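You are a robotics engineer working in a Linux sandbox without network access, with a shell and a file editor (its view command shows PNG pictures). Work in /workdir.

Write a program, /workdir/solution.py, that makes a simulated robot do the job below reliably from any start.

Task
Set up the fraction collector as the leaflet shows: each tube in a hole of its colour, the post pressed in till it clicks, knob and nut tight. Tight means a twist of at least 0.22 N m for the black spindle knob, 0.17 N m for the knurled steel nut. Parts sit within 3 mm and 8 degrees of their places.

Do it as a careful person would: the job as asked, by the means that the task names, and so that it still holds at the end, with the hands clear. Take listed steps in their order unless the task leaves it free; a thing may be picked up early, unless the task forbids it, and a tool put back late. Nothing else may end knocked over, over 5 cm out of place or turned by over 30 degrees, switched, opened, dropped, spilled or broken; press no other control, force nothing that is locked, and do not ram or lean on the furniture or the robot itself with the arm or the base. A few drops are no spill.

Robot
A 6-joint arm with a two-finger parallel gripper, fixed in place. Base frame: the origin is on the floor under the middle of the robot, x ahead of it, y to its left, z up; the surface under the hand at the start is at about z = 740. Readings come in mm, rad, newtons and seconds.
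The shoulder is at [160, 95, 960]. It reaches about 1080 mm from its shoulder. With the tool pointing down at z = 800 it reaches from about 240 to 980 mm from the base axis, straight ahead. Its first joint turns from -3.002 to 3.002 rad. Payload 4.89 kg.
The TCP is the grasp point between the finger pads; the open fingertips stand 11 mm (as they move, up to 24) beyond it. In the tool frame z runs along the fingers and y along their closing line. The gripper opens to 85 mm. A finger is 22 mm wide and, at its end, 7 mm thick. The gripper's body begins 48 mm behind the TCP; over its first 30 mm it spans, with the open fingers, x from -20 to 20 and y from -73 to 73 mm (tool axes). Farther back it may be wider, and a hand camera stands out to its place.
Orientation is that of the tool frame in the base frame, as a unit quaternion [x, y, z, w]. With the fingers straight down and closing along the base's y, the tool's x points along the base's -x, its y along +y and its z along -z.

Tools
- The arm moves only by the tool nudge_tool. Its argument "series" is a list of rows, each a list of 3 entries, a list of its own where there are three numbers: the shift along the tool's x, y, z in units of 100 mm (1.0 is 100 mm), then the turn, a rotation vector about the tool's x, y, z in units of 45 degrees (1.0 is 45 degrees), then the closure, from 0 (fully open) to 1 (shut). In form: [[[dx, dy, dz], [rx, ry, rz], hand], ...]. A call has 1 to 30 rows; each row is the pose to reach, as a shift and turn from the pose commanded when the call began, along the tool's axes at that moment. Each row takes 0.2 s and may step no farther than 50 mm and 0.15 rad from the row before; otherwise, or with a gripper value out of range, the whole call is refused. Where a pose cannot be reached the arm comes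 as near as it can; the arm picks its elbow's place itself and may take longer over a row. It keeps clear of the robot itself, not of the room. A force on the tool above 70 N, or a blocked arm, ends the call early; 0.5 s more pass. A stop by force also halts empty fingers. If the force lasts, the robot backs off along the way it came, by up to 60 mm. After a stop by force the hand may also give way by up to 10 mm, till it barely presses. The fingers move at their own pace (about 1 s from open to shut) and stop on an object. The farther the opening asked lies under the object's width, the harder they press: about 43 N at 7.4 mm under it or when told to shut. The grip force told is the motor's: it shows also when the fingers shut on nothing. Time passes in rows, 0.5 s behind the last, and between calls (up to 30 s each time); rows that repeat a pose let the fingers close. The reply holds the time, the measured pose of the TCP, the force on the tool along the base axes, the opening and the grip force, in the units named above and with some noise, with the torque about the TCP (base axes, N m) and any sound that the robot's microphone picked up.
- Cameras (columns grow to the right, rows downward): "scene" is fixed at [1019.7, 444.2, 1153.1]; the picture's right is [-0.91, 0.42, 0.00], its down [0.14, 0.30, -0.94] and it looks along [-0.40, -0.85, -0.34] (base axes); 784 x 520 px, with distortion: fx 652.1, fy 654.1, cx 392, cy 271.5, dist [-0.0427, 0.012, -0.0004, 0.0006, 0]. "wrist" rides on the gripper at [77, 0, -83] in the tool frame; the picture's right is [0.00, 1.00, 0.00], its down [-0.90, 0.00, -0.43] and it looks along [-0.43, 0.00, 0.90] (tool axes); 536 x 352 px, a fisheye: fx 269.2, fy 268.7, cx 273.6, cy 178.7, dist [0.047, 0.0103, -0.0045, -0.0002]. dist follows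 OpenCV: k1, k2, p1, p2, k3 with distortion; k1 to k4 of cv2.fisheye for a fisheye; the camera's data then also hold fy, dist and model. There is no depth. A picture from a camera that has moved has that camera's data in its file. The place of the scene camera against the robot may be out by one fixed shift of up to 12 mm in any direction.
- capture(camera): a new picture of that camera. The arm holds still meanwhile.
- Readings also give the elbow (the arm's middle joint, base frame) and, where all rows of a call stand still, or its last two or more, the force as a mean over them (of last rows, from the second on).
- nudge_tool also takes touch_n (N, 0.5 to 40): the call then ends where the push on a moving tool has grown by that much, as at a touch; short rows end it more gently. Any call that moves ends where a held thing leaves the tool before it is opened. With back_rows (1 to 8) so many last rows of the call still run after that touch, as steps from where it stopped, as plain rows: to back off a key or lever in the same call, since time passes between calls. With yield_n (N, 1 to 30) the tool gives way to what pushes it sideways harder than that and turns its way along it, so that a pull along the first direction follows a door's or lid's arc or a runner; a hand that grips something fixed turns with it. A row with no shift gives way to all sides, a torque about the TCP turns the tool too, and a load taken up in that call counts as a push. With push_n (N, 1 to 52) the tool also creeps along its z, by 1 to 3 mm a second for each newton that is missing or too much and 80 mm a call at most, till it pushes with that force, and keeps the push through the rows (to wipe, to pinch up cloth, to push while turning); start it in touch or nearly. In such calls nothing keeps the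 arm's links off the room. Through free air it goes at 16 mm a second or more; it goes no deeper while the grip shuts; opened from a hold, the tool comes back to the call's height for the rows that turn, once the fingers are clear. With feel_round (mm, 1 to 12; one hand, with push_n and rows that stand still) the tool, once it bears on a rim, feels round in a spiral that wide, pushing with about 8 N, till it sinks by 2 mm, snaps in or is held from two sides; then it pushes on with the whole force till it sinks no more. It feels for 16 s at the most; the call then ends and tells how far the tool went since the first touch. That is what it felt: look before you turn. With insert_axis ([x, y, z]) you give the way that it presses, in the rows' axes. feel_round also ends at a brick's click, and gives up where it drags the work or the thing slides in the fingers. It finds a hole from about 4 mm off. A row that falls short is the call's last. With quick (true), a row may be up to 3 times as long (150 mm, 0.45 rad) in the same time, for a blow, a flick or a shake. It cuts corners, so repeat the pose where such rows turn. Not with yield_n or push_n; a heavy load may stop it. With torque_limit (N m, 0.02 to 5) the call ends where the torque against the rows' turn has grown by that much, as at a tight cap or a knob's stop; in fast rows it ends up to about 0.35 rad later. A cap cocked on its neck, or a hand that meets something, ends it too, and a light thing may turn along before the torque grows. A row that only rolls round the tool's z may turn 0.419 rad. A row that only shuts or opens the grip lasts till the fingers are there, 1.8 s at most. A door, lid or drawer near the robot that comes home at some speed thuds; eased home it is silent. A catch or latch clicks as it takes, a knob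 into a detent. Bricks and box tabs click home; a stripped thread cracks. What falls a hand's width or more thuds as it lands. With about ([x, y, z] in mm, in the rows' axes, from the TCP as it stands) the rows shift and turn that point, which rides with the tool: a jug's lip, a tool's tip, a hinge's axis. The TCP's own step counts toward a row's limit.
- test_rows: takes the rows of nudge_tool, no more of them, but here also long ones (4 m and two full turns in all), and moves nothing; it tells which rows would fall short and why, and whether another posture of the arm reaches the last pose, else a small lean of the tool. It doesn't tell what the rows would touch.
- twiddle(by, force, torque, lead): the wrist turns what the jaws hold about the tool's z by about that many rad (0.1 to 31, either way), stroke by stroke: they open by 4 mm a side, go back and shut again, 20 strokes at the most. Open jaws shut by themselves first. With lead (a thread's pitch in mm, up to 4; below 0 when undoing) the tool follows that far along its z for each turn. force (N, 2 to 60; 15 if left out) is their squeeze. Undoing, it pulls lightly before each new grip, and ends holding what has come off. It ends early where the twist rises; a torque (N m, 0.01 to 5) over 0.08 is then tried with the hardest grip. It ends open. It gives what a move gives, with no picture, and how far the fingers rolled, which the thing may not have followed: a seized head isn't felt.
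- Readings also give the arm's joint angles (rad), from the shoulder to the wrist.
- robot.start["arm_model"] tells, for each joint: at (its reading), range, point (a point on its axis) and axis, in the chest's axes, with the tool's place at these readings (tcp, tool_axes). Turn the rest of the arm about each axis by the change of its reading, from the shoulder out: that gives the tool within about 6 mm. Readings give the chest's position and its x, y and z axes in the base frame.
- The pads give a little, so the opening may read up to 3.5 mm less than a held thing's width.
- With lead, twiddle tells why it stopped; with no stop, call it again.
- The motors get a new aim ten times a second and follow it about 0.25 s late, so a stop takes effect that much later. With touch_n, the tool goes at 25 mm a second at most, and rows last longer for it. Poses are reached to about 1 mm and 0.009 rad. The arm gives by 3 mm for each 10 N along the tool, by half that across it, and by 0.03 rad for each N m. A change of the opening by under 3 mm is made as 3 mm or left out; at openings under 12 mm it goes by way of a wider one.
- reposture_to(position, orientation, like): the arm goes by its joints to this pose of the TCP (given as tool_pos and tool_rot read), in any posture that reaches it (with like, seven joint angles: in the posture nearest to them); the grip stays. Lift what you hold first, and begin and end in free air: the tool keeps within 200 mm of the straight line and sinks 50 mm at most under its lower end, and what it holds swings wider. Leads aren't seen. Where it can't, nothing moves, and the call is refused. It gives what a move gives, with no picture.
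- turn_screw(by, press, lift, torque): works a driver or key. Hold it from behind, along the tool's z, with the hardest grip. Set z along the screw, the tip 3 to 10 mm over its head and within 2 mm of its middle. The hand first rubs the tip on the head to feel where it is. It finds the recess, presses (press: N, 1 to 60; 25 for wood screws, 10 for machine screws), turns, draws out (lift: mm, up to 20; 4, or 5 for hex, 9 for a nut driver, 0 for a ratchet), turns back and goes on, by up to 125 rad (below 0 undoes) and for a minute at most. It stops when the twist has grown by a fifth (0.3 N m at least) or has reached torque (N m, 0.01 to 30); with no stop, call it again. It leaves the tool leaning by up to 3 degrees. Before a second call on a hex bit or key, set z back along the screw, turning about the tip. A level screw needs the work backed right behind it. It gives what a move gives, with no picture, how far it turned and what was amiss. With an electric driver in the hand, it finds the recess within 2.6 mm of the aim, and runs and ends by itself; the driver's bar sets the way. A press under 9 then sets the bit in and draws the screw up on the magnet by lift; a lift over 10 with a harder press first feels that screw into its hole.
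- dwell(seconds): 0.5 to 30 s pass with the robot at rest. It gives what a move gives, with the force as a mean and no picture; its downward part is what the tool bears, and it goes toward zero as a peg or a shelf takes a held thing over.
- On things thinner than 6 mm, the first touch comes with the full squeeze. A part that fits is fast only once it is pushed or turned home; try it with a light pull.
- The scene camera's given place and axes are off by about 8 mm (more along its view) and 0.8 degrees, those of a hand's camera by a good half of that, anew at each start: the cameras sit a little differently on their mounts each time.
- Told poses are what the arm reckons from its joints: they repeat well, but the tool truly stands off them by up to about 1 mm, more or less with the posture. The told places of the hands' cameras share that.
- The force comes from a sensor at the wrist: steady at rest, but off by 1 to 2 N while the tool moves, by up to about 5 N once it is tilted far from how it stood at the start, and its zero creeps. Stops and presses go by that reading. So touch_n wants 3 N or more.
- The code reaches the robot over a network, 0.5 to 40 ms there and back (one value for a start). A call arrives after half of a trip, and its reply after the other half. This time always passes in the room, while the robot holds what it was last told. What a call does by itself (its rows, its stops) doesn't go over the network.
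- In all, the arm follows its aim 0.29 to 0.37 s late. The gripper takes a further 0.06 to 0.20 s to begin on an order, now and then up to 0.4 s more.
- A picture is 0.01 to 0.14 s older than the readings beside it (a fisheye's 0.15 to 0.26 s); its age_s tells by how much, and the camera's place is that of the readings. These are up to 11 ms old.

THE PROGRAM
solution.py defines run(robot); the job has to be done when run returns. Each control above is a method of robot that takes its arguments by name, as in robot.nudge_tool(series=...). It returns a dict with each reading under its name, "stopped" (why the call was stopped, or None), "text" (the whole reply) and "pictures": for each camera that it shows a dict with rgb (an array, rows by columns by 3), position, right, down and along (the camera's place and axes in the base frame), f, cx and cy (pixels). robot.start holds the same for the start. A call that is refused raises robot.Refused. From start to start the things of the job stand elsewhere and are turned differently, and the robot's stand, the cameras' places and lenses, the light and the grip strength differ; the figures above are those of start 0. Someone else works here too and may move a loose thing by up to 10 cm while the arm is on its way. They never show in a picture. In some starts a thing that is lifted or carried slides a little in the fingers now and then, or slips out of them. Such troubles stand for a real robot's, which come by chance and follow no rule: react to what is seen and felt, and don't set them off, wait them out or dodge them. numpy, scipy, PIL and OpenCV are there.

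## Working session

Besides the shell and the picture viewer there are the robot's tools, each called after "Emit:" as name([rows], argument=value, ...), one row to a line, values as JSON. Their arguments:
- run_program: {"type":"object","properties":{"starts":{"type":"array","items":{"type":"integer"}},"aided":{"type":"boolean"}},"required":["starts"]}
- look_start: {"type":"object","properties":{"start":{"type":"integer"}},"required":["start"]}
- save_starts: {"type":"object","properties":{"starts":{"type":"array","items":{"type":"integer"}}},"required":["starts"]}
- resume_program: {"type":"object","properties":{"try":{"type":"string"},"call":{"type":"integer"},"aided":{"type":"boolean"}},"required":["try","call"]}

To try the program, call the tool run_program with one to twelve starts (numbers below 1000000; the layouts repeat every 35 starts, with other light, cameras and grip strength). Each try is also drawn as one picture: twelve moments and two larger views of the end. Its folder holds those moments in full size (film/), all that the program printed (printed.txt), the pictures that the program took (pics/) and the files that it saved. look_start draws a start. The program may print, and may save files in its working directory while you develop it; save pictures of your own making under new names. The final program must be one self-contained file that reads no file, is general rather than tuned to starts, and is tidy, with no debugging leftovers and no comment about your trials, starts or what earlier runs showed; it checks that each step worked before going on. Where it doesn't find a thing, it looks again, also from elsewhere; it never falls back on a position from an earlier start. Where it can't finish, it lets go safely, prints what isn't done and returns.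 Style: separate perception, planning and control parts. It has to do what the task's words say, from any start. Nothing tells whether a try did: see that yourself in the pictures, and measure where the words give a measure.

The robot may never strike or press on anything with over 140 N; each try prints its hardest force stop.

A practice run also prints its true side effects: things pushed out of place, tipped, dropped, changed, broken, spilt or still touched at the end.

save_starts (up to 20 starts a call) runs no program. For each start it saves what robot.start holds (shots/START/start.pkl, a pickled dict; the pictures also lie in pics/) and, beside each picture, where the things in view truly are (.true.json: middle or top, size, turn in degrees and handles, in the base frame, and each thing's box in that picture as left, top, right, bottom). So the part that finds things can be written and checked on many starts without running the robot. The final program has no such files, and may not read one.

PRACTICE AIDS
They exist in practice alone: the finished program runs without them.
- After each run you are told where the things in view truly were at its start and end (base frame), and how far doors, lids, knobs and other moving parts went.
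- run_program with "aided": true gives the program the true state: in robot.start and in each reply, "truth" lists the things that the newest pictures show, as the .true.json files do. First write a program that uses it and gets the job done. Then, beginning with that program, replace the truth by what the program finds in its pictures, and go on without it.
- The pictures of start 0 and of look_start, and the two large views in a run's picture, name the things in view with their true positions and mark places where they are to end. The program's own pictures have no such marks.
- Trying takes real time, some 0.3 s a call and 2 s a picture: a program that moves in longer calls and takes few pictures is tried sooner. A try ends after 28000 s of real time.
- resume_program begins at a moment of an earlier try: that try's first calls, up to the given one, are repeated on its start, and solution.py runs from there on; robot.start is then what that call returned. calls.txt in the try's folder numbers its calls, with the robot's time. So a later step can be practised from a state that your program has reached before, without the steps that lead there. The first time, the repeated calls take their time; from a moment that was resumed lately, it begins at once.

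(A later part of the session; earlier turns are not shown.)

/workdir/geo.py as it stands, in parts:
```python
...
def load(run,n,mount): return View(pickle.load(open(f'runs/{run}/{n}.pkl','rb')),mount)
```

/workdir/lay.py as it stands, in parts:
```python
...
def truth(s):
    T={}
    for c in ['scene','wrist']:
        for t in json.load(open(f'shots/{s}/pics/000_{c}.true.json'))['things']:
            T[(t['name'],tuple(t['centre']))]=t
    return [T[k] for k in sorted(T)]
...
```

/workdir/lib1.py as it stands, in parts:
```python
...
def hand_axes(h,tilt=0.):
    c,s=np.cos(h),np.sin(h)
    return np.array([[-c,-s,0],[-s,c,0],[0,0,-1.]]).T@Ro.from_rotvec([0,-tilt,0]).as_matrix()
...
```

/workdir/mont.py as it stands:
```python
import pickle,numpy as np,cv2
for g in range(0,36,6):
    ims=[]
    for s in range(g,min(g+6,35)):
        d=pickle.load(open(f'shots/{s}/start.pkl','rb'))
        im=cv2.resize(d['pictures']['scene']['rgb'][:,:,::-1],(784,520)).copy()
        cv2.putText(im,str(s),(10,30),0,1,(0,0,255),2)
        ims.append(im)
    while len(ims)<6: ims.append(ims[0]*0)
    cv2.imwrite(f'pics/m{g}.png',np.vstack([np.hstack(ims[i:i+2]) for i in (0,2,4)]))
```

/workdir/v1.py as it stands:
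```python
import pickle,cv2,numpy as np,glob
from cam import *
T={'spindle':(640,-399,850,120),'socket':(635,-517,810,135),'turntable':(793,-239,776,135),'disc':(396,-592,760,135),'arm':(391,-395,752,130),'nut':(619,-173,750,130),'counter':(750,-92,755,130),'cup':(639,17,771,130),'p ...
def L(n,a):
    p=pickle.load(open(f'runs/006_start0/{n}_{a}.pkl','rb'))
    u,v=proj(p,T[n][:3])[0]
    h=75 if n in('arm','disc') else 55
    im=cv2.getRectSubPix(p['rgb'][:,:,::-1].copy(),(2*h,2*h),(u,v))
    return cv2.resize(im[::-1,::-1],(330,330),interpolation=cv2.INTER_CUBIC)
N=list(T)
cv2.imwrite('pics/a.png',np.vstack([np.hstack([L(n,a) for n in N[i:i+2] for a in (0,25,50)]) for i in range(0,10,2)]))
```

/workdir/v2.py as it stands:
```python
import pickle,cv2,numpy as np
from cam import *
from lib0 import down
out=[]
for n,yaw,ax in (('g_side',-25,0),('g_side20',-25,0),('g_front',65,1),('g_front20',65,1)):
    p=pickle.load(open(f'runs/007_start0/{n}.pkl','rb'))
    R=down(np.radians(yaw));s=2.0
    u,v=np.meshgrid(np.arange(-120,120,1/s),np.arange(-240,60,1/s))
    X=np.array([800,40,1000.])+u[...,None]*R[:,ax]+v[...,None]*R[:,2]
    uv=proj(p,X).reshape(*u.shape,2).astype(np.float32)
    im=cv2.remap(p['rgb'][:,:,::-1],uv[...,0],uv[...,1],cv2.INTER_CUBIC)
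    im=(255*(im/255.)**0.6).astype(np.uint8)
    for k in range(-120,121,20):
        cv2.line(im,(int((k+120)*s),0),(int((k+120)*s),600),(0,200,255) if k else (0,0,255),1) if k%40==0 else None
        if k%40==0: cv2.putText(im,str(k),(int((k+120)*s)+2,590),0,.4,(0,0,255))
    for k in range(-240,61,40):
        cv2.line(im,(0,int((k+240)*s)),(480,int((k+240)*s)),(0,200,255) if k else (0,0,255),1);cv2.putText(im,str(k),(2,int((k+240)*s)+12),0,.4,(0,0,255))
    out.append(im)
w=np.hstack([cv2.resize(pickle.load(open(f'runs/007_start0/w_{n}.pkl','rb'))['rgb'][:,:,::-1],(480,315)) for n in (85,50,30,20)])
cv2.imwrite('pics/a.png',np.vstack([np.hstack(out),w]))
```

```bash
mkdir -p /workdir/src /workdir/old; cd /workdir; mv m?.py v1.py v2.py lay2.py mont.py old/ 2>/dev/null
cat > src/1_geometry.py <<'EOF'
"""Sets up the fraction collector with the wrist camera and the wrist's force sensor.

Parts: geometry (shapes), perception, planning, control, and the job itself.
Lengths are in mm, angles in rad, forces in N. Poses are 4 x 4 matrices in the base frame.
"""
from collections import namedtuple
from functools import lru_cache

import cv2
import numpy as np
from scipy import ndimage
from scipy.spatial import ConvexHull, cKDTree
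from scipy.spatial.transform import Rotation

rad = np.radians
UP = np.array([0.0, 0.0, 1.0])
NOMINAL_TABLE = 740.0


class Trouble(Exception):
    """A step did not work."""


# ======================================================================================
# Geometry
# ======================================================================================

def frame(origin=(0, 0, 0), turn=(0, 0, 0)):
    pose = np.eye(4)
    pose[:3, :3] = Rotation.from_rotvec(turn).as_matrix()
    pose[:3, 3] = origin
    return pose


def standing(x, y, z, yaw=0.0):
    return frame((x, y, z), (0, 0, yaw))


def carry(pose, points):
    return np.asarray(points, float) @ pose[:3, :3].T + pose[:3, 3]


def inverse(pose):
    return np.linalg.inv(pose)


def shifted(pose, shift):
    return frame(shift) @ pose


def turned(pose, turn, about):
    return frame(about, turn) @ frame(-np.asarray(about)) @ pose


def unit(vectors):
    return vectors / (np.linalg.norm(vectors, axis=-1, keepdims=True) + 1e-12)


def wrap(angle):
    return (angle + np.pi) % (2 * np.pi) - np.pi


def yaw_of(pose):
    return np.arctan2(pose[1, 0], pose[0, 0])


def lean_of(pose):
    return np.arccos(np.clip(pose[2, 2], -1, 1))


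def level(angle):
    """The level unit vector with this bearing."""
    return np.array([np.cos(angle), np.sin(angle), 0.0])


def circle(radius, at=(0, 0), count=12):
    angles = (np.arange(count) + 0.5) * 2 * np.pi / count
    return np.c_[np.cos(angles), np.sin(angles)] * radius + at


def rectangle(x, y):
    return np.array([(x[0], y[0]), (x[1], y[0]), (x[1], y[1]), (x[0], y[1])], float)


def at_height(outline, z):
    return np.c_[outline, np.full(len(outline), float(z))]


class Shape:
    """Convex pieces, with the edges that a camera sees and points on their skin.

    An edge point is a row of position, tangent and side radius. With a side radius it lies
    on an axis, and stands for the outline of a round wall that far to the side.
    """

    FACES = 14

    def __init__(self):
        self.planes = np.zeros((0, self.FACES, 4))
        self.edges = np.zeros((0, 7))
        self.skin = np.zeros((0, 3))
        self.paint = np.zeros(0, int)

    def piece(self, lower, upper, paint=-1, spacing=5.0):
        """Adds the solid between two outlines that have the same number of corners."""
        corners = np.vstack([lower, upper])
        planes = np.unique(ConvexHull(corners).equations.round(5), axis=0)
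        self.planes = np.concatenate([self.planes, np.resize(planes, (1, self.FACES, 4))])
        low, high = corners.min(0), corners.max(0)
        axes = [np.linspace(a, b, int((b - a) / spacing) + 2) for a, b in zip(low, high)]
        grid = np.stack(np.meshgrid(*axes), -1).reshape(-1, 3)
        heights = grid @ planes[:, :3].T + planes[:, 3]
        depth, face = heights.max(1), heights.argmax(1)
        near = (depth > -0.6 * spacing) & (depth < 0.4 * spacing)
        skin = np.vstack([corners, (grid - depth[:, None] * planes[face, :3])[near]])
        self.skin = np.vstack([self.skin, skin])
        self.paint = np.r_[self.paint, np.full(len(skin), paint)]
        return self

    def block(self, x, y, z, paint=-1, spacing=5.0):
        outline = rectangle(x, y)
        return self.piece(at_height(outline, z[0]), at_height(outline, z[1]), paint, spacing)

    def drum(self, radius, z, paint=-1, at=(0, 0), walls=True):
        """Adds a cylinder, or with two radii a cone."""
        radii = np.broadcast_to(radius, 2)
        ends = [at_height(circle(r, at), height) for r, height in zip(radii, z)]
        self.piece(*ends, paint)
        if walls:
            count = int(np.clip((z[1] - z[0]) / 3.5, 2, 10))
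            for share in (np.arange(count) + 1) / (count + 1):
                r, height = np.interp(share, (0, 1), radii), np.interp(share, (0, 1), z)
                self._add([(*at, height, 0, 0, 1, side * r) for side in (-1, 1)])
        return self

    def rim(self, radius, z, at=(0, 0), arc=(0, 2 * np.pi)):
        count = int(np.clip(radius * 1.8, 10, 40) * (arc[1] - arc[0]) / (2 * np.pi)) + 1
        for angle in arc[0] + (np.arange(count) + 0.5) / count * (arc[1] - arc[0]):
            point = level(angle) * radius + (*at, z)
            self._add([(*point, *level(angle + np.pi / 2), 0)])
        return self

    def line(self, start, end):
        start, end = np.array(start, float), np.array(end, float)
        count = int(np.clip(np.linalg.norm(end - start) / 3.5, 3, 14))
        for share in (np.arange(count) + 1) / (count + 1):
            self._add([(*(start + share * (end - start)), *unit(end - start), 0)])
        return self

    def border(self, outline, z):
        corners = at_height(outline, z)
        for start, end in zip(corners, np.roll(corners, -1, 0)):
            self.line(start, end)
        return self

    def uprights(self, outline, z):
        for corner in outline:
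            self.line((*corner, z[0]), (*corner, z[1]))
        return self

    def _add(self, rows):
        self.edges = np.vstack([self.edges, rows])


class Body:
    """A shape at a pose."""

    def __init__(self, shape, pose, part=None):
        self.shape, self.pose, self.part = shape, pose, part
        low, high = shape.skin.min(0), shape.skin.max(0)
        self.centre, self.radius = (low + high) / 2, np.linalg.norm(high - low) / 2

    @property
    def origin(self):
        return self.pose[:3, 3]

    @property
    def middle(self):
        return carry(self.pose, self.centre)

    @property
    def skin(self):
        return carry(self.pose, self.shape.skin)

    def at(self, pose):
        return Body(self.shape, pose, self.part)

    def distance(self, points):
        """How far points lie outside the body (too little near its corners)."""
        local = carry(inverse(self.pose), points)
        planes = self.shape.planes
        heights = local @ planes[..., :3].reshape(-1, 3).T + planes[..., 3].ravel()
        return heights.reshape(len(local), len(planes), -1).max(2).min(1)

    def hides(self, eye, points, grow=-0.6):
        """Which points are hidden from the eye by the body, grown by so much."""
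        hidden = np.zeros(len(points), bool)
        rays = points - eye
        share = np.clip(rays @ (self.middle - eye) / (rays * rays).sum(1), 0, 1)
        near = np.linalg.norm(eye + share[:, None] * rays - self.middle, axis=1) < self.radius + 3
        if near.any():
            planes = self.shape.planes
            start = planes[..., :3] @ carry(inverse(self.pose), eye) + planes[..., 3] - grow
            rate = rays[near] @ self.pose[:3, :3] @ planes[..., :3].reshape(-1, 3).T
            rate = rate.reshape(-1, *start.shape) + 1e-9
            crossing = -start / rate
            enters = np.where(rate < 0, crossing, 0).max(2)
            leaves = np.where(rate > 0, crossing, 1).min(2)
            hidden[near] = (np.maximum(enters, 0) < np.minimum(leaves, 1)).any(1)
        return hidden


def fingertip(opening):
    """How far the fingertips stand beyond the TCP."""
    return np.sqrt(57.0 ** 2 - (opening / 2 - 5.2) ** 2) - 32.5


@lru_cache(None)
def fingers_shape(opening):
    shape, gap, tip = Shape(), opening / 2, fingertip(opening)
    for side in (-1, 1):
        for x, y, z in ((11, (gap, gap + 7.5), (tip - 38, tip)),
                        (11, (gap + 7, gap + 14), (tip - 45, tip - 7)),
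                        (19, (gap + 1, gap + 34), (tip - 62, tip - 38)),
                        (19, (min(gap, 20), 68 + opening / 8), (-100, tip - 58))):
            shape.block((-x, x), np.sort(side * np.array(y)), z, spacing=30)
    return shape.block((-21, 21), (-45, 45), (-107, -48), spacing=30)


@lru_cache(None)
def housing_shape():
    shape = Shape()
    shape.block((-57, -20), (-19, 19), (-130, -88), spacing=30)
    shape.block((64, 104), (-22, 22), (-125, -84), spacing=30)
    shape.block((20, 80), (-12, 12), (-140, -100), spacing=30)
    shape.block((-38, 38), (-38, 38), (-190, -95), spacing=30)
    return shape.block((-50, 50), (-50, 50), (-300, -190), spacing=60)


def hand_bodies(tool, opening):
    return [Body(fingers_shape(round(opening)), tool), Body(housing_shape(), tool)]


def tool_pose(position, heading, tilt=0.0):
    """The hand with a level closing line. Its camera looks along the heading, and a positive
    tilt swings the fingers that way."""
    return frame(position, (0, 0, heading)) @ frame(turn=(0, np.pi - tilt, 0))


def heading_of(tool):
    return np.arctan2(-tool[0, 1], tool[1, 1])


def tilt_of(tool):
    return np.arctan2(tool[:3, 2] @ level(heading_of(tool)), -tool[2, 2])


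EOF
cat > /tmp/kin.py <<'EOF'
class Kinematics:
    """The arm's joints for a pose of the tool, with the elbow up."""

    UPPER_ARM, FOREARM, OFFSET, WRIST, TOOL = 425.0, 392.0, 134.0, 100.0, 242.0

    def __init__(self, start):
        model = start["arm_model"]
        self.shoulder = np.array(start["chest position"]) + model["point"][0]
        self.limits = np.delete(np.array(model["range"], float), 2, axis=0)

    def polar(self, point):
        x, y = point[:2] - self.shoulder[:2]
        return np.hypot(x, y), np.arctan2(y, x)

    def point(self, reach, bearing, z):
        return (self.shoulder + reach * level(bearing)) * (1, 1, 0) + z * UP

    def solve(self, tool, margin=0.12):
        """Joint angles and points along the arm's links, or None if out of reach."""
        along = tool[:3, 2]
        wrist = tool[:3, 3] - self.TOOL * along
        reach, bearing = self.polar(wrist)
        if reach < 2 * self.OFFSET:
            return None
        pan = bearing - np.arcsin(self.OFFSET / reach)
        out, side = level(pan), level(pan + np.pi / 2)
        link = unit(np.cross(along, side))
        corner = wrist - self.WRIST * link
        end = corner - self.OFFSET * side
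        x, z = (end - self.shoulder) @ out, end[2] - self.shoulder[2]
        a, b = self.UPPER_ARM, self.FOREARM
        cosine = (x * x + z * z - a * a - b * b) / (2 * a * b)
        if abs(cosine) > np.cos(0.3):
            return None
        bend = np.arccos(cosine)
        lift = np.arctan2(x, z) - np.arctan2(b * np.sin(bend), a + b * np.cos(bend))
        pitch = lift + bend + np.arctan2(link[2], link @ out)
        roll = np.arctan2(np.cross(link, -tool[:3, 0]) @ along, link @ -tool[:3, 0])
        joints = np.array([pan, lift, bend, pitch, np.arccos(along @ side), roll])
        if np.any(joints < self.limits[:, 0] + margin) or np.any(joints > self.limits[:, 1] - margin):
            return None
        elbow = self.shoulder + a * (np.sin(lift) * out + np.cos(lift) * UP)
        links = np.vstack([np.linspace(wrist, corner, 3), np.linspace(corner, end, 4)[1:],
                           np.linspace(end, elbow, 8)[1:]])
        return joints, links
EOF
cat src/1_geometry.py /tmp/kin.py > /tmp/t1.py; cd /tmp; python3 -c "
import sys;sys.path.insert(0,'/workdir')
from t1 import *
import pickle
for s in (0,6,19):
    d=pickle.load(open(f'/workdir/shots/{s}/start.pkl','rb'))
    K=Kinematics(d);T=frame(d['tool_pos'],Rotation.from_quat(d['tool_rot']).as_rotvec())
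    j,l=K.solve(T);print(j.round(3),d['joint angles'],l[-1].round(),d['elbow'],heading_of(T),tilt_of(T))
T=tool_pose((600,0,900),0.3,0.4);print(T.round(2),heading_of(T),tilt_of(T))
from lib1 import hand_axes;print(hand_axes(.3,.4).round(2))
print(len(fingers_shape(30).skin),fingers_shape(30).planes.shape)
"; cat /workdir/lib0.py
```

```text
[-0.812 -0.164  1.952  1.789  1.575 -0.814] [-0.813, -0.164, 0.0, 1.951, 1.789, 1.574, -0.813] [  12.   50. 1379.] [17.2, 55.0, 1379.0] 0.002004005333307647 -0.0020040213492789143
[0.989 0.073 1.606 1.679 1.571 0.989] [0.988, 0.073, 0.0, 1.606, 1.679, 1.571, 0.988] [  77.   26. 1384.] [70.9, 29.8, 1384.1] -0.0 1.2246467991473532e-16
[1.712 0.363 1.445 1.808 1.571 1.712] [1.712, 0.363, 0.0, 1.445, 1.808, 1.571, 1.712] [  39.  149. 1357.] [32.0, 148.1, 1356.8] -0.0 1.2246467991473532e-16
[[-8.8e-01 -3.0e-01  3.7e-01  6.0e+02]
 [-2.7e-01  9.6e-01  1.2e-01  0.0e+00]
 [-3.9e-01  0.0e+00 -9.2e-01  9.0e+02]
 [ 0.0e+00  0.0e+00  0.0e+00  1.0e+00]] 0.30000000000000004 0.4
[[-0.88 -0.3   0.37]
 [-0.27  0.96  0.12]
 [-0.39  0.   -0.92]]
266 (9, 14, 4)
import numpy as np, cv2, pickle
from scipy.spatial.transform import Rotation as Ro
CAM_T=np.array([77.,0,-83]); 
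CAM_R=np.array([[0,1,0],[-0.9036,0,-0.4284],[-0.4284,0,0.9036]])
def down(yaw):
    # yaw: heading of the camera's forward direction (tool -x)
    c,s=np.cos(yaw),np.sin(yaw)
    return np.array([[-c,-s,0],[-s,c,0],[0,0,-1.]]).T
def look(campos,along,right):
    a=np.array(along,float);a/=np.linalg.norm(a);r=np.array(right,float);r-=a*(a@r);r/=np.linalg.norm(r)
    d=np.cross(a,r)
    R=np.array([r,d,a]).T@CAM_R
    return np.array(campos)-R@CAM_T,R
class A:
    def __init__(s,robot):
        s.r=robot;s.last=robot.start;s.hand=0;s.sync();s.n=0
    def meas(s): return np.array(s.last['tool_pos'],float),Ro.from_quat(s.last['tool_rot']).as_matrix()
    def sync(s): s.P,s.R=s.meas()
    def rows(s,P,R,hand=None,step=45,ang=0.14):
        hand=s.hand if hand is None else hand
        d=s.R.T@(np.array(P)-s.P);w=Ro.from_matrix(s.R.T@R).as_rotvec()
        n=int(max(1,np.ceil(np.linalg.norm(d)/step),np.ceil(np.linalg.norm(w)/ang)))
        return [[(d*i/n/100).tolist(),(w*i/n/(np.pi/4)).tolist(),hand] for i in range(1,n+1)]
    def go(s,P,R=None,hand=None,step=45,ang=0.14,hold=0,**k):
        R=s.R if R is None else R
        while True:
            rows=s.rows(P,R,hand,step,ang)
            done=len(rows)+hold<=30
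            rows=rows+[rows[-1]]*hold if done else rows[:25]
            s.last=s.r.nudge_tool(series=rows,**k)
            s.hand=rows[-1][2]
            if s.last['stopped']:
                print('STOP',s.last['stopped']);s.sync();break
            s.P=s.P+s.R@np.array(rows[-1][0])*100;s.R=s.R@Ro.from_rotvec(np.array(rows[-1][1])*np.pi/4).as_matrix()
            if done:break
        p,r=s.meas()
        if 'short' in s.last['text'] or np.linalg.norm(p-P)>3: print([l for l in s.last['text'].split('\n') if 'short' in l]); s.sync()
        if getattr(s,'v',0): print('go',np.round(P,1),'err',np.round(p-P,2),np.round(Ro.from_matrix(r@R.T).as_rotvec(),4),s.last['ft_force'],s.last['grip_width'],s.last['grip_force'],'t',s.last['t'])
        return s.last
    def cap(s,name,camera='wrist'):
        r=s.r.capture(camera=camera)
        p=r['pictures'][camera]
        pickle.dump({**p,'tool_pos':r.get('tool_pos'),'tool_rot':r.get('tool_rot'),'truth':r.get('truth')},open(name+'.pkl','wb'))
        return r
```

```bash
cd /workdir; cat > /tmp/collect.py <<'EOF'
import pickle
class Arm:
    STEP, TURN = 45.0, 0.14
    def __init__(self, robot):
        self.robot, self.reading = robot, robot.start
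        self.closure = 0.0
    @property
    def tool(self):
        return frame(self.reading["tool_pos"], Rotation.from_quat(self.reading["tool_rot"]).as_rotvec())
    def follow(self, poses, step=STEP, **options):
        path, last = [], self.tool
        for pose in poses:
            move = inverse(last) @ pose
            shift, turn = move[:3, 3], Rotation.from_matrix(move[:3, :3]).as_rotvec()
            count = int(max(np.linalg.norm(shift) / step, np.linalg.norm(turn) / self.TURN)) + 1
            path += [last @ frame(shift * k / count, turn * k / count) for k in range(1, count + 1)]
            last = pose
        path += [last] * 2
        while path:
            batch, path = (path, []) if len(path) <= 21 else (path[:18], path[18:])
            moves = [inverse(self.tool) @ pose for pose in batch]
            rows = [[(m[:3, 3] / 100).tolist(), (Rotation.from_matrix(m[:3, :3]).as_rotvec() / rad(45)).tolist(), self.closure] for m in moves]
            self.reading = self.robot.nudge_tool(series=rows, **options)
            if self.reading["stopped"] or 'short' in self.reading['text']:
                print(self.reading['text'][:300]); return
def coords(kin, tool):
    reach, bearing = kin.polar(tool[:3, 3]); j = kin.solve(tool, 0)[0]
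    guess = j[0] - j[5]
    return np.array([reach, bearing, tool[2, 3], guess + wrap(heading_of(tool) - guess), tilt_of(tool)])
def route(kin, start, goal):
    a, b = coords(kin, start), coords(kin, goal); H = max(a[2], b[2])
    a1, b1 = a.copy(), b.copy(); a1[2] = b1[2] = H
    out = []
    for p, q in ((a, a1), (a1, b1), (b1, b)):
        n = int(np.max(np.abs(q - p) * (1 / 40, max(p[0], q[0]) / 40, 1 / 40, 1 / .13, 1 / .13)) + .9)
        for c in np.linspace(p, q, n + 1)[1:]:
            r = c[0]
            while kin.solve(tool_pose(kin.point(r, c[1], c[2]), c[3], c[4]), 0) is None and r > 400: r -= 10
            out.append(tool_pose(kin.point(r, c[1], c[2]), c[3], c[4]))
    return out
def run(robot):
    kin = Kinematics(robot.start); arm = Arm(robot); truth = {}
    def note(r):
        for t in r.get('truth') or []: truth[t['name']] = t
    note(robot.start)
    def shot(name, pose):
        if kin.solve(pose) is None: print('no', name); return
        arm.follow(route(kin, arm.tool, pose))
        r = robot.capture(camera='wrist'); note(r)
        pickle.dump({**r['pictures']['wrist'], 'tool': arm.tool, 'w': arm.reading['grip_width']}, open(name + '.pkl', 'wb'))
    rd, bd = kin.polar(np.array(truth['collector drive']['centre']))
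    bs = [b for b in rad(np.arange(-75, 101, 25)) if abs(b - bd) < rad(60)]
    for i, b in enumerate(bs): shot(f'a{i}', tool_pose(kin.point(430, b, 1070), b))
    r2 = min(rd + 110, 815)
    for i, (db, dh) in enumerate([(44, 0), (33, -70), (22, 0), (11, -110), (0, 0), (-11, 110), (-22, 0), (-33, 70), (-44, 0)]):
        b = bd + rad(db); shot(f'b{i}', tool_pose(kin.point(r2, b, 1060), b + rad(dh)))
    c = np.array(truth['black tube disc']['centre']); b = kin.polar(c)[1]
    for i, (dh, tilt, back, z) in enumerate([(0, 0, 0, 880), (-130, 0, -20, 850), (-30, 30, 110, 860), (110, -20, -70, 870)]):
        h = b + rad(dh); shot(f'c{i}', tool_pose(c * (1, 1, 0) - back * level(h) + z * UP, h, rad(tilt)))
    arm.follow([shifted(arm.tool, 100 * UP)])
EOF
cat src/1_geometry.py /tmp/kin.py /tmp/collect.py > solution.py; cp /tmp/kin.py /tmp/collect.py old/
```

```text
(no output)
```

Emit:
run_program(starts=[0,7,9,26,18,31,16,20], aided=true)

```text
start 0: the program ran to its end; ended at 61 s after 38 calls; force stops 0; side effects: none; picture: runs/013_start0/film.png
truly, at the start (base frame, mm): collector drive middle [655.0, -414.0, 802.0], turned -135.0 degrees; silver turntable middle [793.0, -239.0, 758.0], turned -138.0 degrees; black tube disc middle [396.0, -592.0, 750.0], turned -36.0 degrees; red collection tube middle [1013.0, -346.0, 775.0], turned -49.0 degrees; red collection tube middle [502.0, -272.0, 775.0], turned 9.0 degrees; green collection tube middle [1006.0, -200.0, 775.0], turned 166.0 degrees; green collection tube middle [492.0, -466.0, 775.0], turned 161.0 degrees; green collection tube middle [850.0, -426.0, 775.0], turned 140.0 degrees; yellow collection tube middle [604.0, -666.0, 775.0], turned 21.0 degrees; blue collection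 tube middle [863.0, -41.0, 775.0], turned -175.0 degrees; blue collection tube middle [561.0, -311.0, 775.0], turned 165.0 degrees; orange drip arm middle [391.0, -395.0, 746.0], turned 22.0 degrees; purple drop counter middle [750.0, -92.0, 752.0], turned -115.0 degrees; steel drip cup middle [639.0, 17.0, 765.0], turned -89.0 degrees; black spindle knob middle [789.0, -475.0, 751.0], turned -127.0 degrees; square post middle [909.0, -180.0, 802.0], turned -135.0 degrees
truly, at the end (base frame, mm): collector drive middle [655.0, -414.0, 802.0], turned -135.0 degrees; silver turntable middle [793.0, -239.0, 758.0], turned -138.0 degrees; black tube disc middle [396.0, -592.0, 750.0], turned -36.0 degrees; red collection tube middle [1013.0, -346.0, 775.0], turned -49.0 degrees; red collection tube middle [502.0, -272.0, 775.0], turned 9.0 degrees; green collection tube middle [1006.0, -200.0, 775.0], turned 166.0 degrees; green collection tube middle [492.0, -466.0, 775.0], turned 161.0 degrees; green collection tube middle [850.0, -426.0, 775.0], turned 140.0 degrees; yellow collection tube middle [604.0, -666.0, 775.0], turned 21.0 degrees; blue collection tube middle [863.0, -41.0, 775.0], turned -175.0 degrees; blue collection tube middle [561.0, -311.0, 775.0], turned 165.0 degrees; orange drip arm middle [391.0, -395.0, 746.0], turned 22.0 degrees; purple drop counter middle [750.0, -92.0, 752.0], turned -115.0 degrees; steel drip cup middle [639.0, 17.0, 765.0], turned -89.0 degrees; black spindle knob middle [789.0, -475.0, 751.0], turned -127.0 degrees; square post middle [909.0, -180.0, 802.0], turned -135.0 degrees
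t: 41.5
tool_pos: [361.4, -751.0, 1062.4]
tool_rot: [0.124, 0.992, -0.002, -0.004]
ft_force: [-0.5, -0.3, -0.4]
wrist_torque: [0.03, -0.07, 0.01]
grip_width: 85.2
grip_force: 0.1
joint angles: [-1.353, 0.817, 0.0, 0.618, 1.436, 1.58, -1.105]
elbow: [133.9, -301.1, 1251.0]
joints allow a turn about t

start 7: the program ran to its end; ended at 62 s after 38 calls; force stops 0; side effects: none; picture: runs/013_start7/film.png
truly, at the start (base frame, mm): collector drive middle [657.0, -230.0, 802.0], turned -90.0 degrees; silver turntable middle [610.0, -4.0, 758.0], turned -91.0 degrees; black tube disc middle [544.0, -485.0, 750.0], turned -174.0 degrees; red collection tube middle [789.0, 209.0, 775.0], turned 104.0 degrees; red collection tube middle [691.0, -571.0, 775.0], turned 48.0 degrees; green collection tube middle [584.0, 191.0, 775.0], turned 128.0 degrees; green collection tube middle [779.0, -606.0, 775.0], turned -73.0 degrees; green collection tube middle [398.0, -55.0, 775.0], turned -161.0 degrees; yellow collection tube middle [814.0, -427.0, 770.0], turned -57.0 degrees; blue collection tube middle [774.0, -13.0, 779.0], turned -92.0 degrees; blue collection tube middle [506.0, -279.0, 775.0], turned 0.0 degrees; orange drip arm middle [415.0, -200.0, 746.0], turned -74.0 degrees; purple drop counter middle [842.0, 108.0, 752.0], turned -15.0 degrees; steel drip cup middle [486.0, 179.0, 765.0], turned 63.0 degrees; black spindle knob middle [442.0, 46.0, 751.0], turned 58.0 degrees; square post middle [685.0, 113.0, 802.0], turned -91.0 degrees
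truly, at the end (base frame, mm): collector drive middle [657.0, -230.0, 802.0], turned -90.0 degrees; silver turntable middle [610.0, -4.0, 758.0], turned -91.0 degrees; black tube disc middle [544.0, -485.0, 750.0], turned -174.0 degrees; red collection tube middle [789.0, 209.0, 775.0], turned 104.0 degrees; red collection tube middle [691.0, -571.0, 775.0], turned 48.0 degrees; green collection tube middle [584.0, 191.0, 775.0], turned 128.0 degrees; green collection tube middle [779.0, -606.0, 775.0], turned -73.0 degrees; green collection tube middle [398.0, -55.0, 775.0], turned -161.0 degrees; yellow collection tube middle [814.0, -427.0, 770.0], turned -57.0 degrees; blue collection tube middle [774.0, -13.0, 779.0], turned -92.0 degrees; blue collection tube middle [506.0, -279.0, 775.0], turned 0.0 degrees; orange drip arm middle [415.0, -200.0, 746.0], turned -74.0 degrees; purple drop counter middle [842.0, 108.0, 752.0], turned -15.0 degrees; steel drip cup middle [486.0, 179.0, 765.0], turned 63.0 degrees; black spindle knob middle [442.0, 46.0, 751.0], turned 58.0 degrees; square post middle [685.0, 113.0, 802.0], turned -91.0 degrees

start 9: the program ran to its end; ended at 64 s after 37 calls; force stops 0; side effects: none; picture: runs/013_start9/film.png
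truly, at the start (base frame, mm): collector drive middle [780.0, 164.0, 802.0], turned 178.0 degrees; silver turntable middle [710.0, 380.0, 758.0], turned -94.0 degrees; black tube disc middle [699.0, -150.0, 750.0], turned -117.0 degrees; red collection tube middle [828.0, 595.0, 775.0], turned 52.0 degrees; red collection tube middle [963.0, -72.0, 775.0], turned 133.0 degrees; green collection tube middle [645.0, 251.0, 775.0], turned 1.0 degrees; green collection tube middle [886.0, 45.0, 775.0], turned -86.0 degrees; green collection tube middle [907.0, 451.0, 775.0], turned 14.0 degrees; blue collection tube middle [762.0, 579.0, 775.0], turned -63.0 degrees; blue collection tube middle [747.0, 6.0, 775.0], turned 97.0 degrees; orange drip arm middle [606.0, 101.0, 746.0], turned 80.0 degrees; purple drop counter middle [580.0, 341.0, 752.0], turned -26.0 degrees; steel drip cup middle [591.0, 208.0, 765.0], turned 64.0 degrees; black spindle knob middle [584.0, 408.0, 751.0], turned -79.0 degrees; square post middle [792.0, 510.0, 802.0], turned -89.0 degrees; knurled steel nut middle [492.0, 150.0, 749.0], turned -89.0 degrees
truly, at the end (base frame, mm): collector drive middle [780.0, 164.0, 802.0], turned 178.0 degrees; silver turntable middle [710.0, 380.0, 758.0], turned -94.0 degrees; black tube disc middle [699.0, -150.0, 750.0], turned -117.0 degrees; red collection tube middle [828.0, 595.0, 775.0], turned 52.0 degrees; red collection tube middle [963.0, -72.0, 775.0], turned 133.0 degrees; green collection tube middle [645.0, 251.0, 775.0], turned 1.0 degrees; green collection tube middle [886.0, 45.0, 775.0], turned -86.0 degrees; green collection tube middle [907.0, 451.0, 775.0], turned 14.0 degrees; yellow collection tube middle [1033.0,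 -81.0, 775.0], turned -110.0 degrees; blue collection tube middle [762.0, 579.0, 775.0], turned -63.0 degrees; blue collection tube middle [747.0, 6.0, 775.0], turned 97.0 degrees; orange drip arm middle [606.0, 101.0, 746.0], turned 80.0 degrees; purple drop counter middle [580.0, 341.0, 752.0], turned -26.0 degrees; steel drip cup middle [591.0, 208.0, 765.0], turned 64.0 degrees; black spindle knob middle [584.0, 408.0, 751.0], turned -79.0 degrees; square post middle [792.0, 510.0, 802.0], turned -89.0 degrees
t: 43.5
tool_pos: [825.3, -265.6, 1063.8]
tool_rot: [-0.372, 0.928, -0.003, 0.0]
ft_force: [-0.1, -0.6, 0.3]
wrist_torque: [0.1, -0.01, 0.0]
grip_width: 85.3
grip_force: 0.0
joint angles: [-0.499, 0.817, 0.0, 0.614, 1.436, 1.573, -1.262]
elbow: [335.2, -141.9, 1251.1]
joints allow a turn about the t

start 26: the program ran to its end; ended at 63 s after 38 calls; force stops 0; side effects: none; picture: runs/013_start26/film.png
truly, at the start (base frame, mm): collector drive middle [415.0, 514.0, 802.0], turned -45.0 degrees; silver turntable middle [242.0, 623.0, 758.0], turned -44.0 degrees; black tube disc middle [566.0, 192.0, 750.0], turned 94.0 degrees; red collection tube middle [330.0, 813.0, 775.0], turned 61.0 degrees; red collection tube middle [580.0, 392.0, 775.0], turned -102.0 degrees; green collection tube middle [78.0, 516.0, 775.0], turned 70.0 degrees; green collection tube middle [757.0, 473.0, 775.0], turned 163.0 degrees; green collection tube middle [342.0, 670.0, 775.0], turned 50.0 degrees; yellow collection tube middle [718.0, 423.0, 775.0], turned -74.0 degrees; blue collection tube middle [151.0, 513.0, 775.0], turned -30.0 degrees; blue collection tube middle [773.0, 343.0, 751.0], turned -108.0 degrees; orange drip arm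 middle [413.0, 307.0, 746.0], turned -146.0 degrees; purple drop counter middle [69.0, 834.0, 752.0], turned -107.0 degrees; steel drip cup middle [129.0, 426.0, 765.0], turned 119.0 degrees; black spindle knob middle [-51.0, 611.0, 751.0], turned -11.0 degrees; square post middle [174.0, 852.0, 802.0], turned -29.0 degrees
truly, at the end (base frame, mm): collector drive middle [415.0, 514.0, 802.0], turned -45.0 degrees; silver turntable middle [242.0, 623.0, 758.0], turned -44.0 degrees; black tube disc middle [566.0, 192.0, 750.0], turned 94.0 degrees; red collection tube middle [330.0, 813.0, 775.0], turned 61.0 degrees; red collection tube middle [580.0, 392.0, 775.0], turned -102.0 degrees; green collection tube middle [78.0, 516.0, 775.0], turned 70.0 degrees; green collection tube middle [757.0, 473.0, 775.0], turned 163.0 degrees; green collection tube middle [342.0, 670.0, 775.0], turned 50.0 degrees; yellow collection tube middle [718.0, 423.0, 775.0], turned -74.0 degrees; blue collection tube middle [151.0, 513.0, 775.0], turned -30.0 degrees; blue collection tube middle [773.0, 343.0, 751.0], turned -108.0 degrees; orange drip arm middle [413.0, 307.0, 746.0], turned -146.0 degrees; purple drop counter middle [69.0, 834.0, 752.0], turned -107.0 degrees; steel drip cup middle [129.0, 426.0, 765.0], turned 119.0 degrees; black spindle knob middle [-51.0, 611.0, 751.0], turned -11.0 degrees; square post middle [174.0, 852.0, 802.0], turned -29.0 degrees
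t: 43.0
tool_pos: [758.6, 203.6, 1061.7]
tool_rot: [-0.288, 0.958, -0.004, -0.001]
ft_force: [-0.4, -0.1, -0.2]
wrist_torque: [0.03, -0.05, 0.0]
grip_width: 85.1
grip_force: 0.0
joint angles: [0.101, 0.555, 0.0, 1.059, 1.614, 1.578, -0.483]
elbow: [282.1, 29.9, 1320.9]
joints allow a turn about the

start 18: the program ran to its end; ended at 59 s after 36 calls; force stops 0; side effects: none; picture: runs/013_start18/film.png
truly, at the start (base frame, mm): collector drive middle [707.0, 170.0, 802.0], turned -90.0 degrees; silver turntable middle [665.0, 385.0, 758.0], turned -90.0 degrees; black tube disc middle [665.0, -45.0, 750.0], turned -110.0 degrees; red collection tube middle [865.0, 431.0, 775.0], turned -112.0 degrees; red collection tube middle [671.0, -199.0, 775.0], turned -74.0 degrees; green collection tube middle [912.0, 466.0, 775.0], turned -78.0 degrees; green collection tube middle [830.0, 129.0, 775.0], turned -35.0 degrees; green collection tube middle [534.0, 253.0, 775.0], turned -174.0 degrees; yellow collection tube middle [874.0, -81.0, 775.0], turned -25.0 degrees; blue collection tube middle [752.0, 607.0, 775.0], turned -21.0 degrees; blue collection tube middle [795.0, -199.0, 775.0], turned 12.0 degrees; orange drip arm middle [533.0, 182.0, 746.0], turned -50.0 degrees; purple drop counter middle [517.0, 571.0, 752.0], turned -89.0 degrees; steel drip cup middle [442.0, 196.0, 765.0], turned 11.0 degrees; black spindle knob middle [487.0, 326.0, 751.0], turned 57.0 degrees; square post middle [714.0, 507.0, 802.0], turned -106.0 degrees
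truly, at the end (base frame, mm): collector drive middle [707.0, 170.0, 802.0], turned -90.0 degrees; silver turntable middle [665.0, 385.0, 758.0], turned -90.0 degrees; black tube disc middle [665.0, -45.0, 750.0], turned -110.0 degrees; red collection tube middle [865.0, 431.0, 775.0], turned -112.0 degrees; red collection tube middle [671.0, -199.0, 775.0], turned -74.0 degrees; green collection tube middle [912.0, 466.0, 775.0], turned -78.0 degrees; green collection tube middle [830.0, 129.0, 775.0], turned -35.0 degrees; green collection tube middle [534.0, 253.0, 775.0], turned -174.0 degrees; yellow collection tube middle [874.0, -81.0, 775.0], turned -25.0 degrees; blue collection tube middle [752.0, 607.0, 775.0], turned -21.0 degrees; blue collection tube middle [795.0, -199.0, 775.0], turned 12.0 degrees; orange drip arm middle [533.0, 182.0, 746.0], turned -50.0 degrees; purple drop counter middle [517.0, 571.0, 752.0], turned -89.0 degrees; steel drip cup middle [442.0, 196.0, 765.0], turned 11.0 degrees; black spindle knob middle [487.0, 326.0, 751.0], turned 57.0 degrees; square post middle [714.0, 507.0, 802.0], turned -106.0 degrees
t: 39.4
tool_pos: [786.4, -269.6, 1061.9]
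tool_rot: [-0.196, 0.981, -0.003, -0.001]
ft_force: [0.1, -0.1, 0.1]
wrist_torque: [-0.01, 0.0, 0.02]
grip_width: 85.2
grip_force: 0.0
joint angles: [-0.527, 0.691, 0.0, 0.838, 1.532, 1.576, -0.922]
elbow: [297.9, -129.9, 1287.1]
joints allow a turn about th

start 31: the program ran to its end; ended at 64 s after 38 calls; force stops 0; side effects: none; picture: runs/013_start31/film.png
truly, at the start (base frame, mm): collector drive middle [704.0, -235.0, 802.0], turned -178.0 degrees; silver turntable middle [528.0, -19.0, 758.0], turned -179.0 degrees; black tube disc middle [529.0, -529.0, 750.0], turned -161.0 degrees; red collection tube middle [975.0, 29.0, 775.0], turned 62.0 degrees; red collection tube middle [750.0, -476.0, 779.0], turned -90.0 degrees; green collection tube middle [673.0, -70.0, 775.0], turned -74.0 degrees; green collection tube middle [692.0, -641.0, 775.0], turned 103.0 degrees; green collection tube middle [861.0, 98.0, 775.0], turned -115.0 degrees; yellow collection tube middle [633.0, -391.0, 775.0], turned -77.0 degrees; blue collection tube middle [617.0, 93.0, 775.0], turned 161.0 degrees; blue collection tube middle [870.0, -491.0, 775.0], turned -143.0 degrees; orange drip arm middle [450.0, -199.0, 746.0], turned -72.0 degrees; purple drop counter middle [528.0, -141.0, 752.0], turned 97.0 degrees; steel drip cup middle [622.0, 155.0, 765.0], turned 48.0 degrees; black spindle knob middle [547.0, -239.0, 751.0], turned 116.0 degrees; square post middle [535.0, 101.0, 802.0], turned -108.0 degrees
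truly, at the end (base frame, mm): collector drive middle [704.0, -235.0, 802.0], turned -178.0 degrees; silver turntable middle [528.0, -19.0, 758.0], turned -179.0 degrees; black tube disc middle [529.0, -529.0, 750.0], turned -161.0 degrees; red collection tube middle [975.0, 29.0, 775.0], turned 62.0 degrees; red collection tube middle [750.0, -476.0, 779.0], turned -90.0 degrees; green collection tube middle [673.0, -70.0, 775.0], turned -74.0 degrees; green collection tube middle [692.0, -641.0, 775.0], turned 103.0 degrees; green collection tube middle [861.0, 98.0, 775.0], turned -115.0 degrees; yellow collection tube middle [633.0, -391.0, 775.0], turned -77.0 degrees; blue collection tube middle [617.0, 93.0, 775.0], turned 161.0 degrees; blue collection tube middle [870.0, -491.0, 775.0], turned -143.0 degrees; orange drip arm middle [450.0, -199.0, 746.0], turned -72.0 degrees; purple drop counter middle [528.0, -141.0, 752.0], turned 97.0 degrees; steel drip cup middle [622.0, 155.0, 765.0], turned 48.0 degrees; black spindle knob middle [547.0, -239.0, 751.0], turned 116.0 degrees; square post middle [535.0, 101.0, 802.0], turned -108.0 degrees

start 16: the program ran to its end; ended at 65 s after 39 calls; force stops 0; side effects: none; picture: runs/013_start16/film.png
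truly, at the start (base frame, mm): collector drive middle [772.0, 21.0, 802.0], turned -90.0 degrees; silver turntable middle [754.0, 224.0, 758.0], turned -85.0 degrees; black tube disc middle [639.0, -254.0, 750.0], turned -177.0 degrees; red collection tube middle [944.0, 271.0, 775.0], turned 37.0 degrees; red collection tube middle [979.0, -291.0, 775.0], turned 145.0 degrees; green collection tube middle [965.0, 382.0, 775.0], turned -140.0 degrees; green collection tube middle [946.0, -41.0, 775.0], turned 161.0 degrees; green collection tube middle [900.0, 162.0, 779.0], turned -90.0 degrees; yellow collection tube middle [869.0, -357.0, 775.0], turned 77.0 degrees; blue collection tube middle [893.0, 391.0, 775.0], turned -34.0 degrees; blue collection tube middle [895.0, -135.0, 779.0], turned -92.0 degrees; orange drip arm middle [678.0, -126.0, 746.0], turned -16.0 degrees; purple drop counter middle [718.0, 436.0, 752.0], turned -52.0 degrees; steel drip cup middle [606.0, 80.0, 765.0], turned -164.0 degrees; black spindle knob middle [620.0, 247.0, 751.0], turned 43.0 degrees; square post middle [818.0, 354.0, 802.0], turned -92.0 degrees
truly, at the end (base frame, mm): collector drive middle [772.0, 21.0, 802.0], turned -90.0 degrees; silver turntable middle [754.0, 224.0, 758.0], turned -85.0 degrees; black tube disc middle [639.0, -254.0, 750.0], turned -177.0 degrees; red collection tube middle [944.0, 271.0, 775.0], turned 37.0 degrees; red collection tube middle [979.0, -291.0, 775.0], turned 145.0 degrees; green collection tube middle [965.0, 382.0, 775.0], turned -140.0 degrees; green collection tube middle [946.0, -41.0, 775.0], turned 161.0 degrees; green collection tube middle [900.0, 162.0, 779.0], turned -90.0 degrees; yellow collection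 tube middle [869.0, -357.0, 775.0], turned 77.0 degrees; blue collection tube middle [893.0, 391.0, 775.0], turned -34.0 degrees; blue collection tube middle [895.0, -135.0, 779.0], turned -92.0 degrees; orange drip arm middle [678.0, -126.0, 746.0], turned -16.0 degrees; purple drop counter middle [718.0, 436.0, 752.0], turned -52.0 degrees; steel drip cup middle [606.0, 80.0, 765.0], turned -164.0 degrees; black spindle knob middle [620.0, 247.0, 751.0], turned 43.0 degrees; square post middle [818.0, 354.0, 802.0], turned -92.0 degrees
t: 45.7
tool_pos: [729.6, -451.2, 1061.8]
tool_rot: [-0.047, 0.999, 0.0, -0.001]
ft_force: [0.2, -0.7, 0.4]
wrist_torque: [0.08, 0.03, 0.01]
grip_width: 85.1
grip_force: 0.0
joint angles: [-0.759, 0.812, 0.0, 0.628, 1.436, 1.573, -0.853]
elbow: [287.9, -206.9, 1253.0]
joints allow a turn about the t

start 20: the program ran to its end; ended at 65 s after 38 calls; force stops 0; side effects: none; picture: runs/013_start20/film.png
truly, at the start (base frame, mm): collector drive middle [698.0, 231.0, 802.0], turned -45.0 degrees; silver turntable middle [504.0, 333.0, 758.0], turned 133.0 degrees; black tube disc middle [882.0, -55.0, 750.0], turned -39.0 degrees; red collection tube middle [558.0, 660.0, 775.0], turned -12.0 degrees; red collection tube middle [748.0, 37.0, 775.0], turned -122.0 degrees; green collection tube middle [565.0, 426.0, 775.0], turned -73.0 degrees; green collection tube middle [634.0, 82.0, 775.0], turned 64.0 degrees; green collection tube middle [660.0, 529.0, 775.0], turned -172.0 degrees; yellow collection tube middle [858.0, 97.0, 775.0], turned 6.0 degrees; blue collection tube middle [527.0, 560.0, 775.0], turned 158.0 degrees; blue collection tube middle [1013.0, 16.0, 775.0], turned 6.0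 degrees; orange drip arm middle [649.0, -48.0, 746.0], turned -124.0 degrees; purple drop counter middle [328.0, 450.0, 752.0], turned -12.0 degrees; steel drip cup middle [291.0, 343.0, 765.0], turned 9.0 degrees; black spindle knob middle [384.0, 278.0, 751.0], turned -51.0 degrees; square post middle [444.0, 482.0, 802.0], turned -43.0 degrees
truly, at the end (base frame, mm): collector drive middle [698.0, 231.0, 802.0], turned -45.0 degrees; silver turntable middle [504.0, 333.0, 758.0], turned 133.0 degrees; black tube disc middle [882.0, -55.0, 750.0], turned -39.0 degrees; red collection tube middle [558.0, 660.0, 775.0], turned -12.0 degrees; red collection tube middle [748.0, 37.0, 775.0], turned -122.0 degrees; green collection tube middle [565.0, 426.0, 775.0], turned -73.0 degrees; green collection tube middle [634.0, 82.0, 775.0], turned 64.0 degrees; green collection tube middle [660.0, 529.0, 775.0], turned -172.0 degrees; yellow collection tube middle [858.0, 97.0, 775.0], turned 6.0 degrees; blue collection tube middle [527.0, 560.0, 775.0], turned 158.0 degrees; blue collection tube middle [1013.0, 16.0, 775.0], turned 6.0 degrees; orange drip arm middle [649.0, -48.0, 746.0], turned -124.0 degrees; purple drop counter middle [328.0, 450.0, 752.0], turned -12.0 degrees; steel drip cup middle [291.0, 343.0, 765.0], turned 9.0 degrees; black spindle knob middle [384.0, 278.0, 751.0], turned -51.0 degrees; square post middle [444.0, 482.0, 802.0], turned -43.0 degrees
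```

```bash
cd /workdir; ls runs/013_start0 runs/013_start0/pics | head -60 | tr '\n' ' '; sed -n 20,30p runs/013_start0/calls.txt | cut -c1-400; cat > tools.py <<'EOF'
import numpy as np,cv2,pickle,glob,os,json
def sheet(ims,cols,name='pics/a.png'):
    ims=list(ims)
    while len(ims)%cols: ims.append(ims[0]*0)
    cv2.imwrite(name,np.vstack([np.hstack(ims[i:i+cols]) for i in range(0,len(ims),cols)]))
def pk(run,n): return pickle.load(open(f'runs/{run}/{n}.pkl','rb'))
def names(run,pat='*'): return sorted(os.path.basename(f)[:-4] for f in glob.glob(f'runs/{run}/{pat}.pkl'))
EOF
python3 -c "
from tools import *
r='013_start7';N=names(r);print(N)
sheet([pk(r,n)['rgb'][::-1,::-1,::-1] for n in N[:18]],3)"
```

```text
runs/013_start0: a0.pkl a1.pkl a2.pkl a3.pkl a4.pkl b0.pkl b1.pkl b2.pkl b3.pkl b4.pkl b5.pkl b6.pkl b7.pkl b8.pkl c0.pkl c1.pkl c2.pkl c3.pkl calls.txt film film.png pics printed.txt solution.py  runs/013_start0/pics: 000_scene.json 000_scene.png 000_wrist.json 000_wrist.png 002_wrist.json 002_wrist.png 005_wrist.json 005_wrist.png 007_wrist.json 007_wrist.png 009_wrist.json 009_wrist.png 012_wrist.json 012_wrist.png 014_wrist.json 014_wrist.png 017_wrist.json 017_wrist.png 019_wrist.json 019_wrist.png 022_wrist.json 022_wrist.png 024_wrist.json 024_wrist.png 027_wrist.json 027_wrist.png 029_wrist.json 029_wrist.png 032_wrist.json 032_wrist.png 034_wrist.json 034_wrist.png 037_wrist.json 20 28.6 s capture
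21 32.4 s nudge_tool
22 32.4 s capture
23 36.8 s nudge_tool
24 36.8 s capture
25 39.4 s nudge_tool
26 39.4 s capture
27 41.5 s nudge_tool
28 41.5 s capture
29 44.9 s nudge_tool
30 44.9 s capture
['a0', 'a1', 'a2', 'a3', 'a4', 'b0', 'b1', 'b2', 'b3', 'b4', 'b5', 'b6', 'b7', 'b8', 'c0', 'c1', 'c2', 'c3']
```

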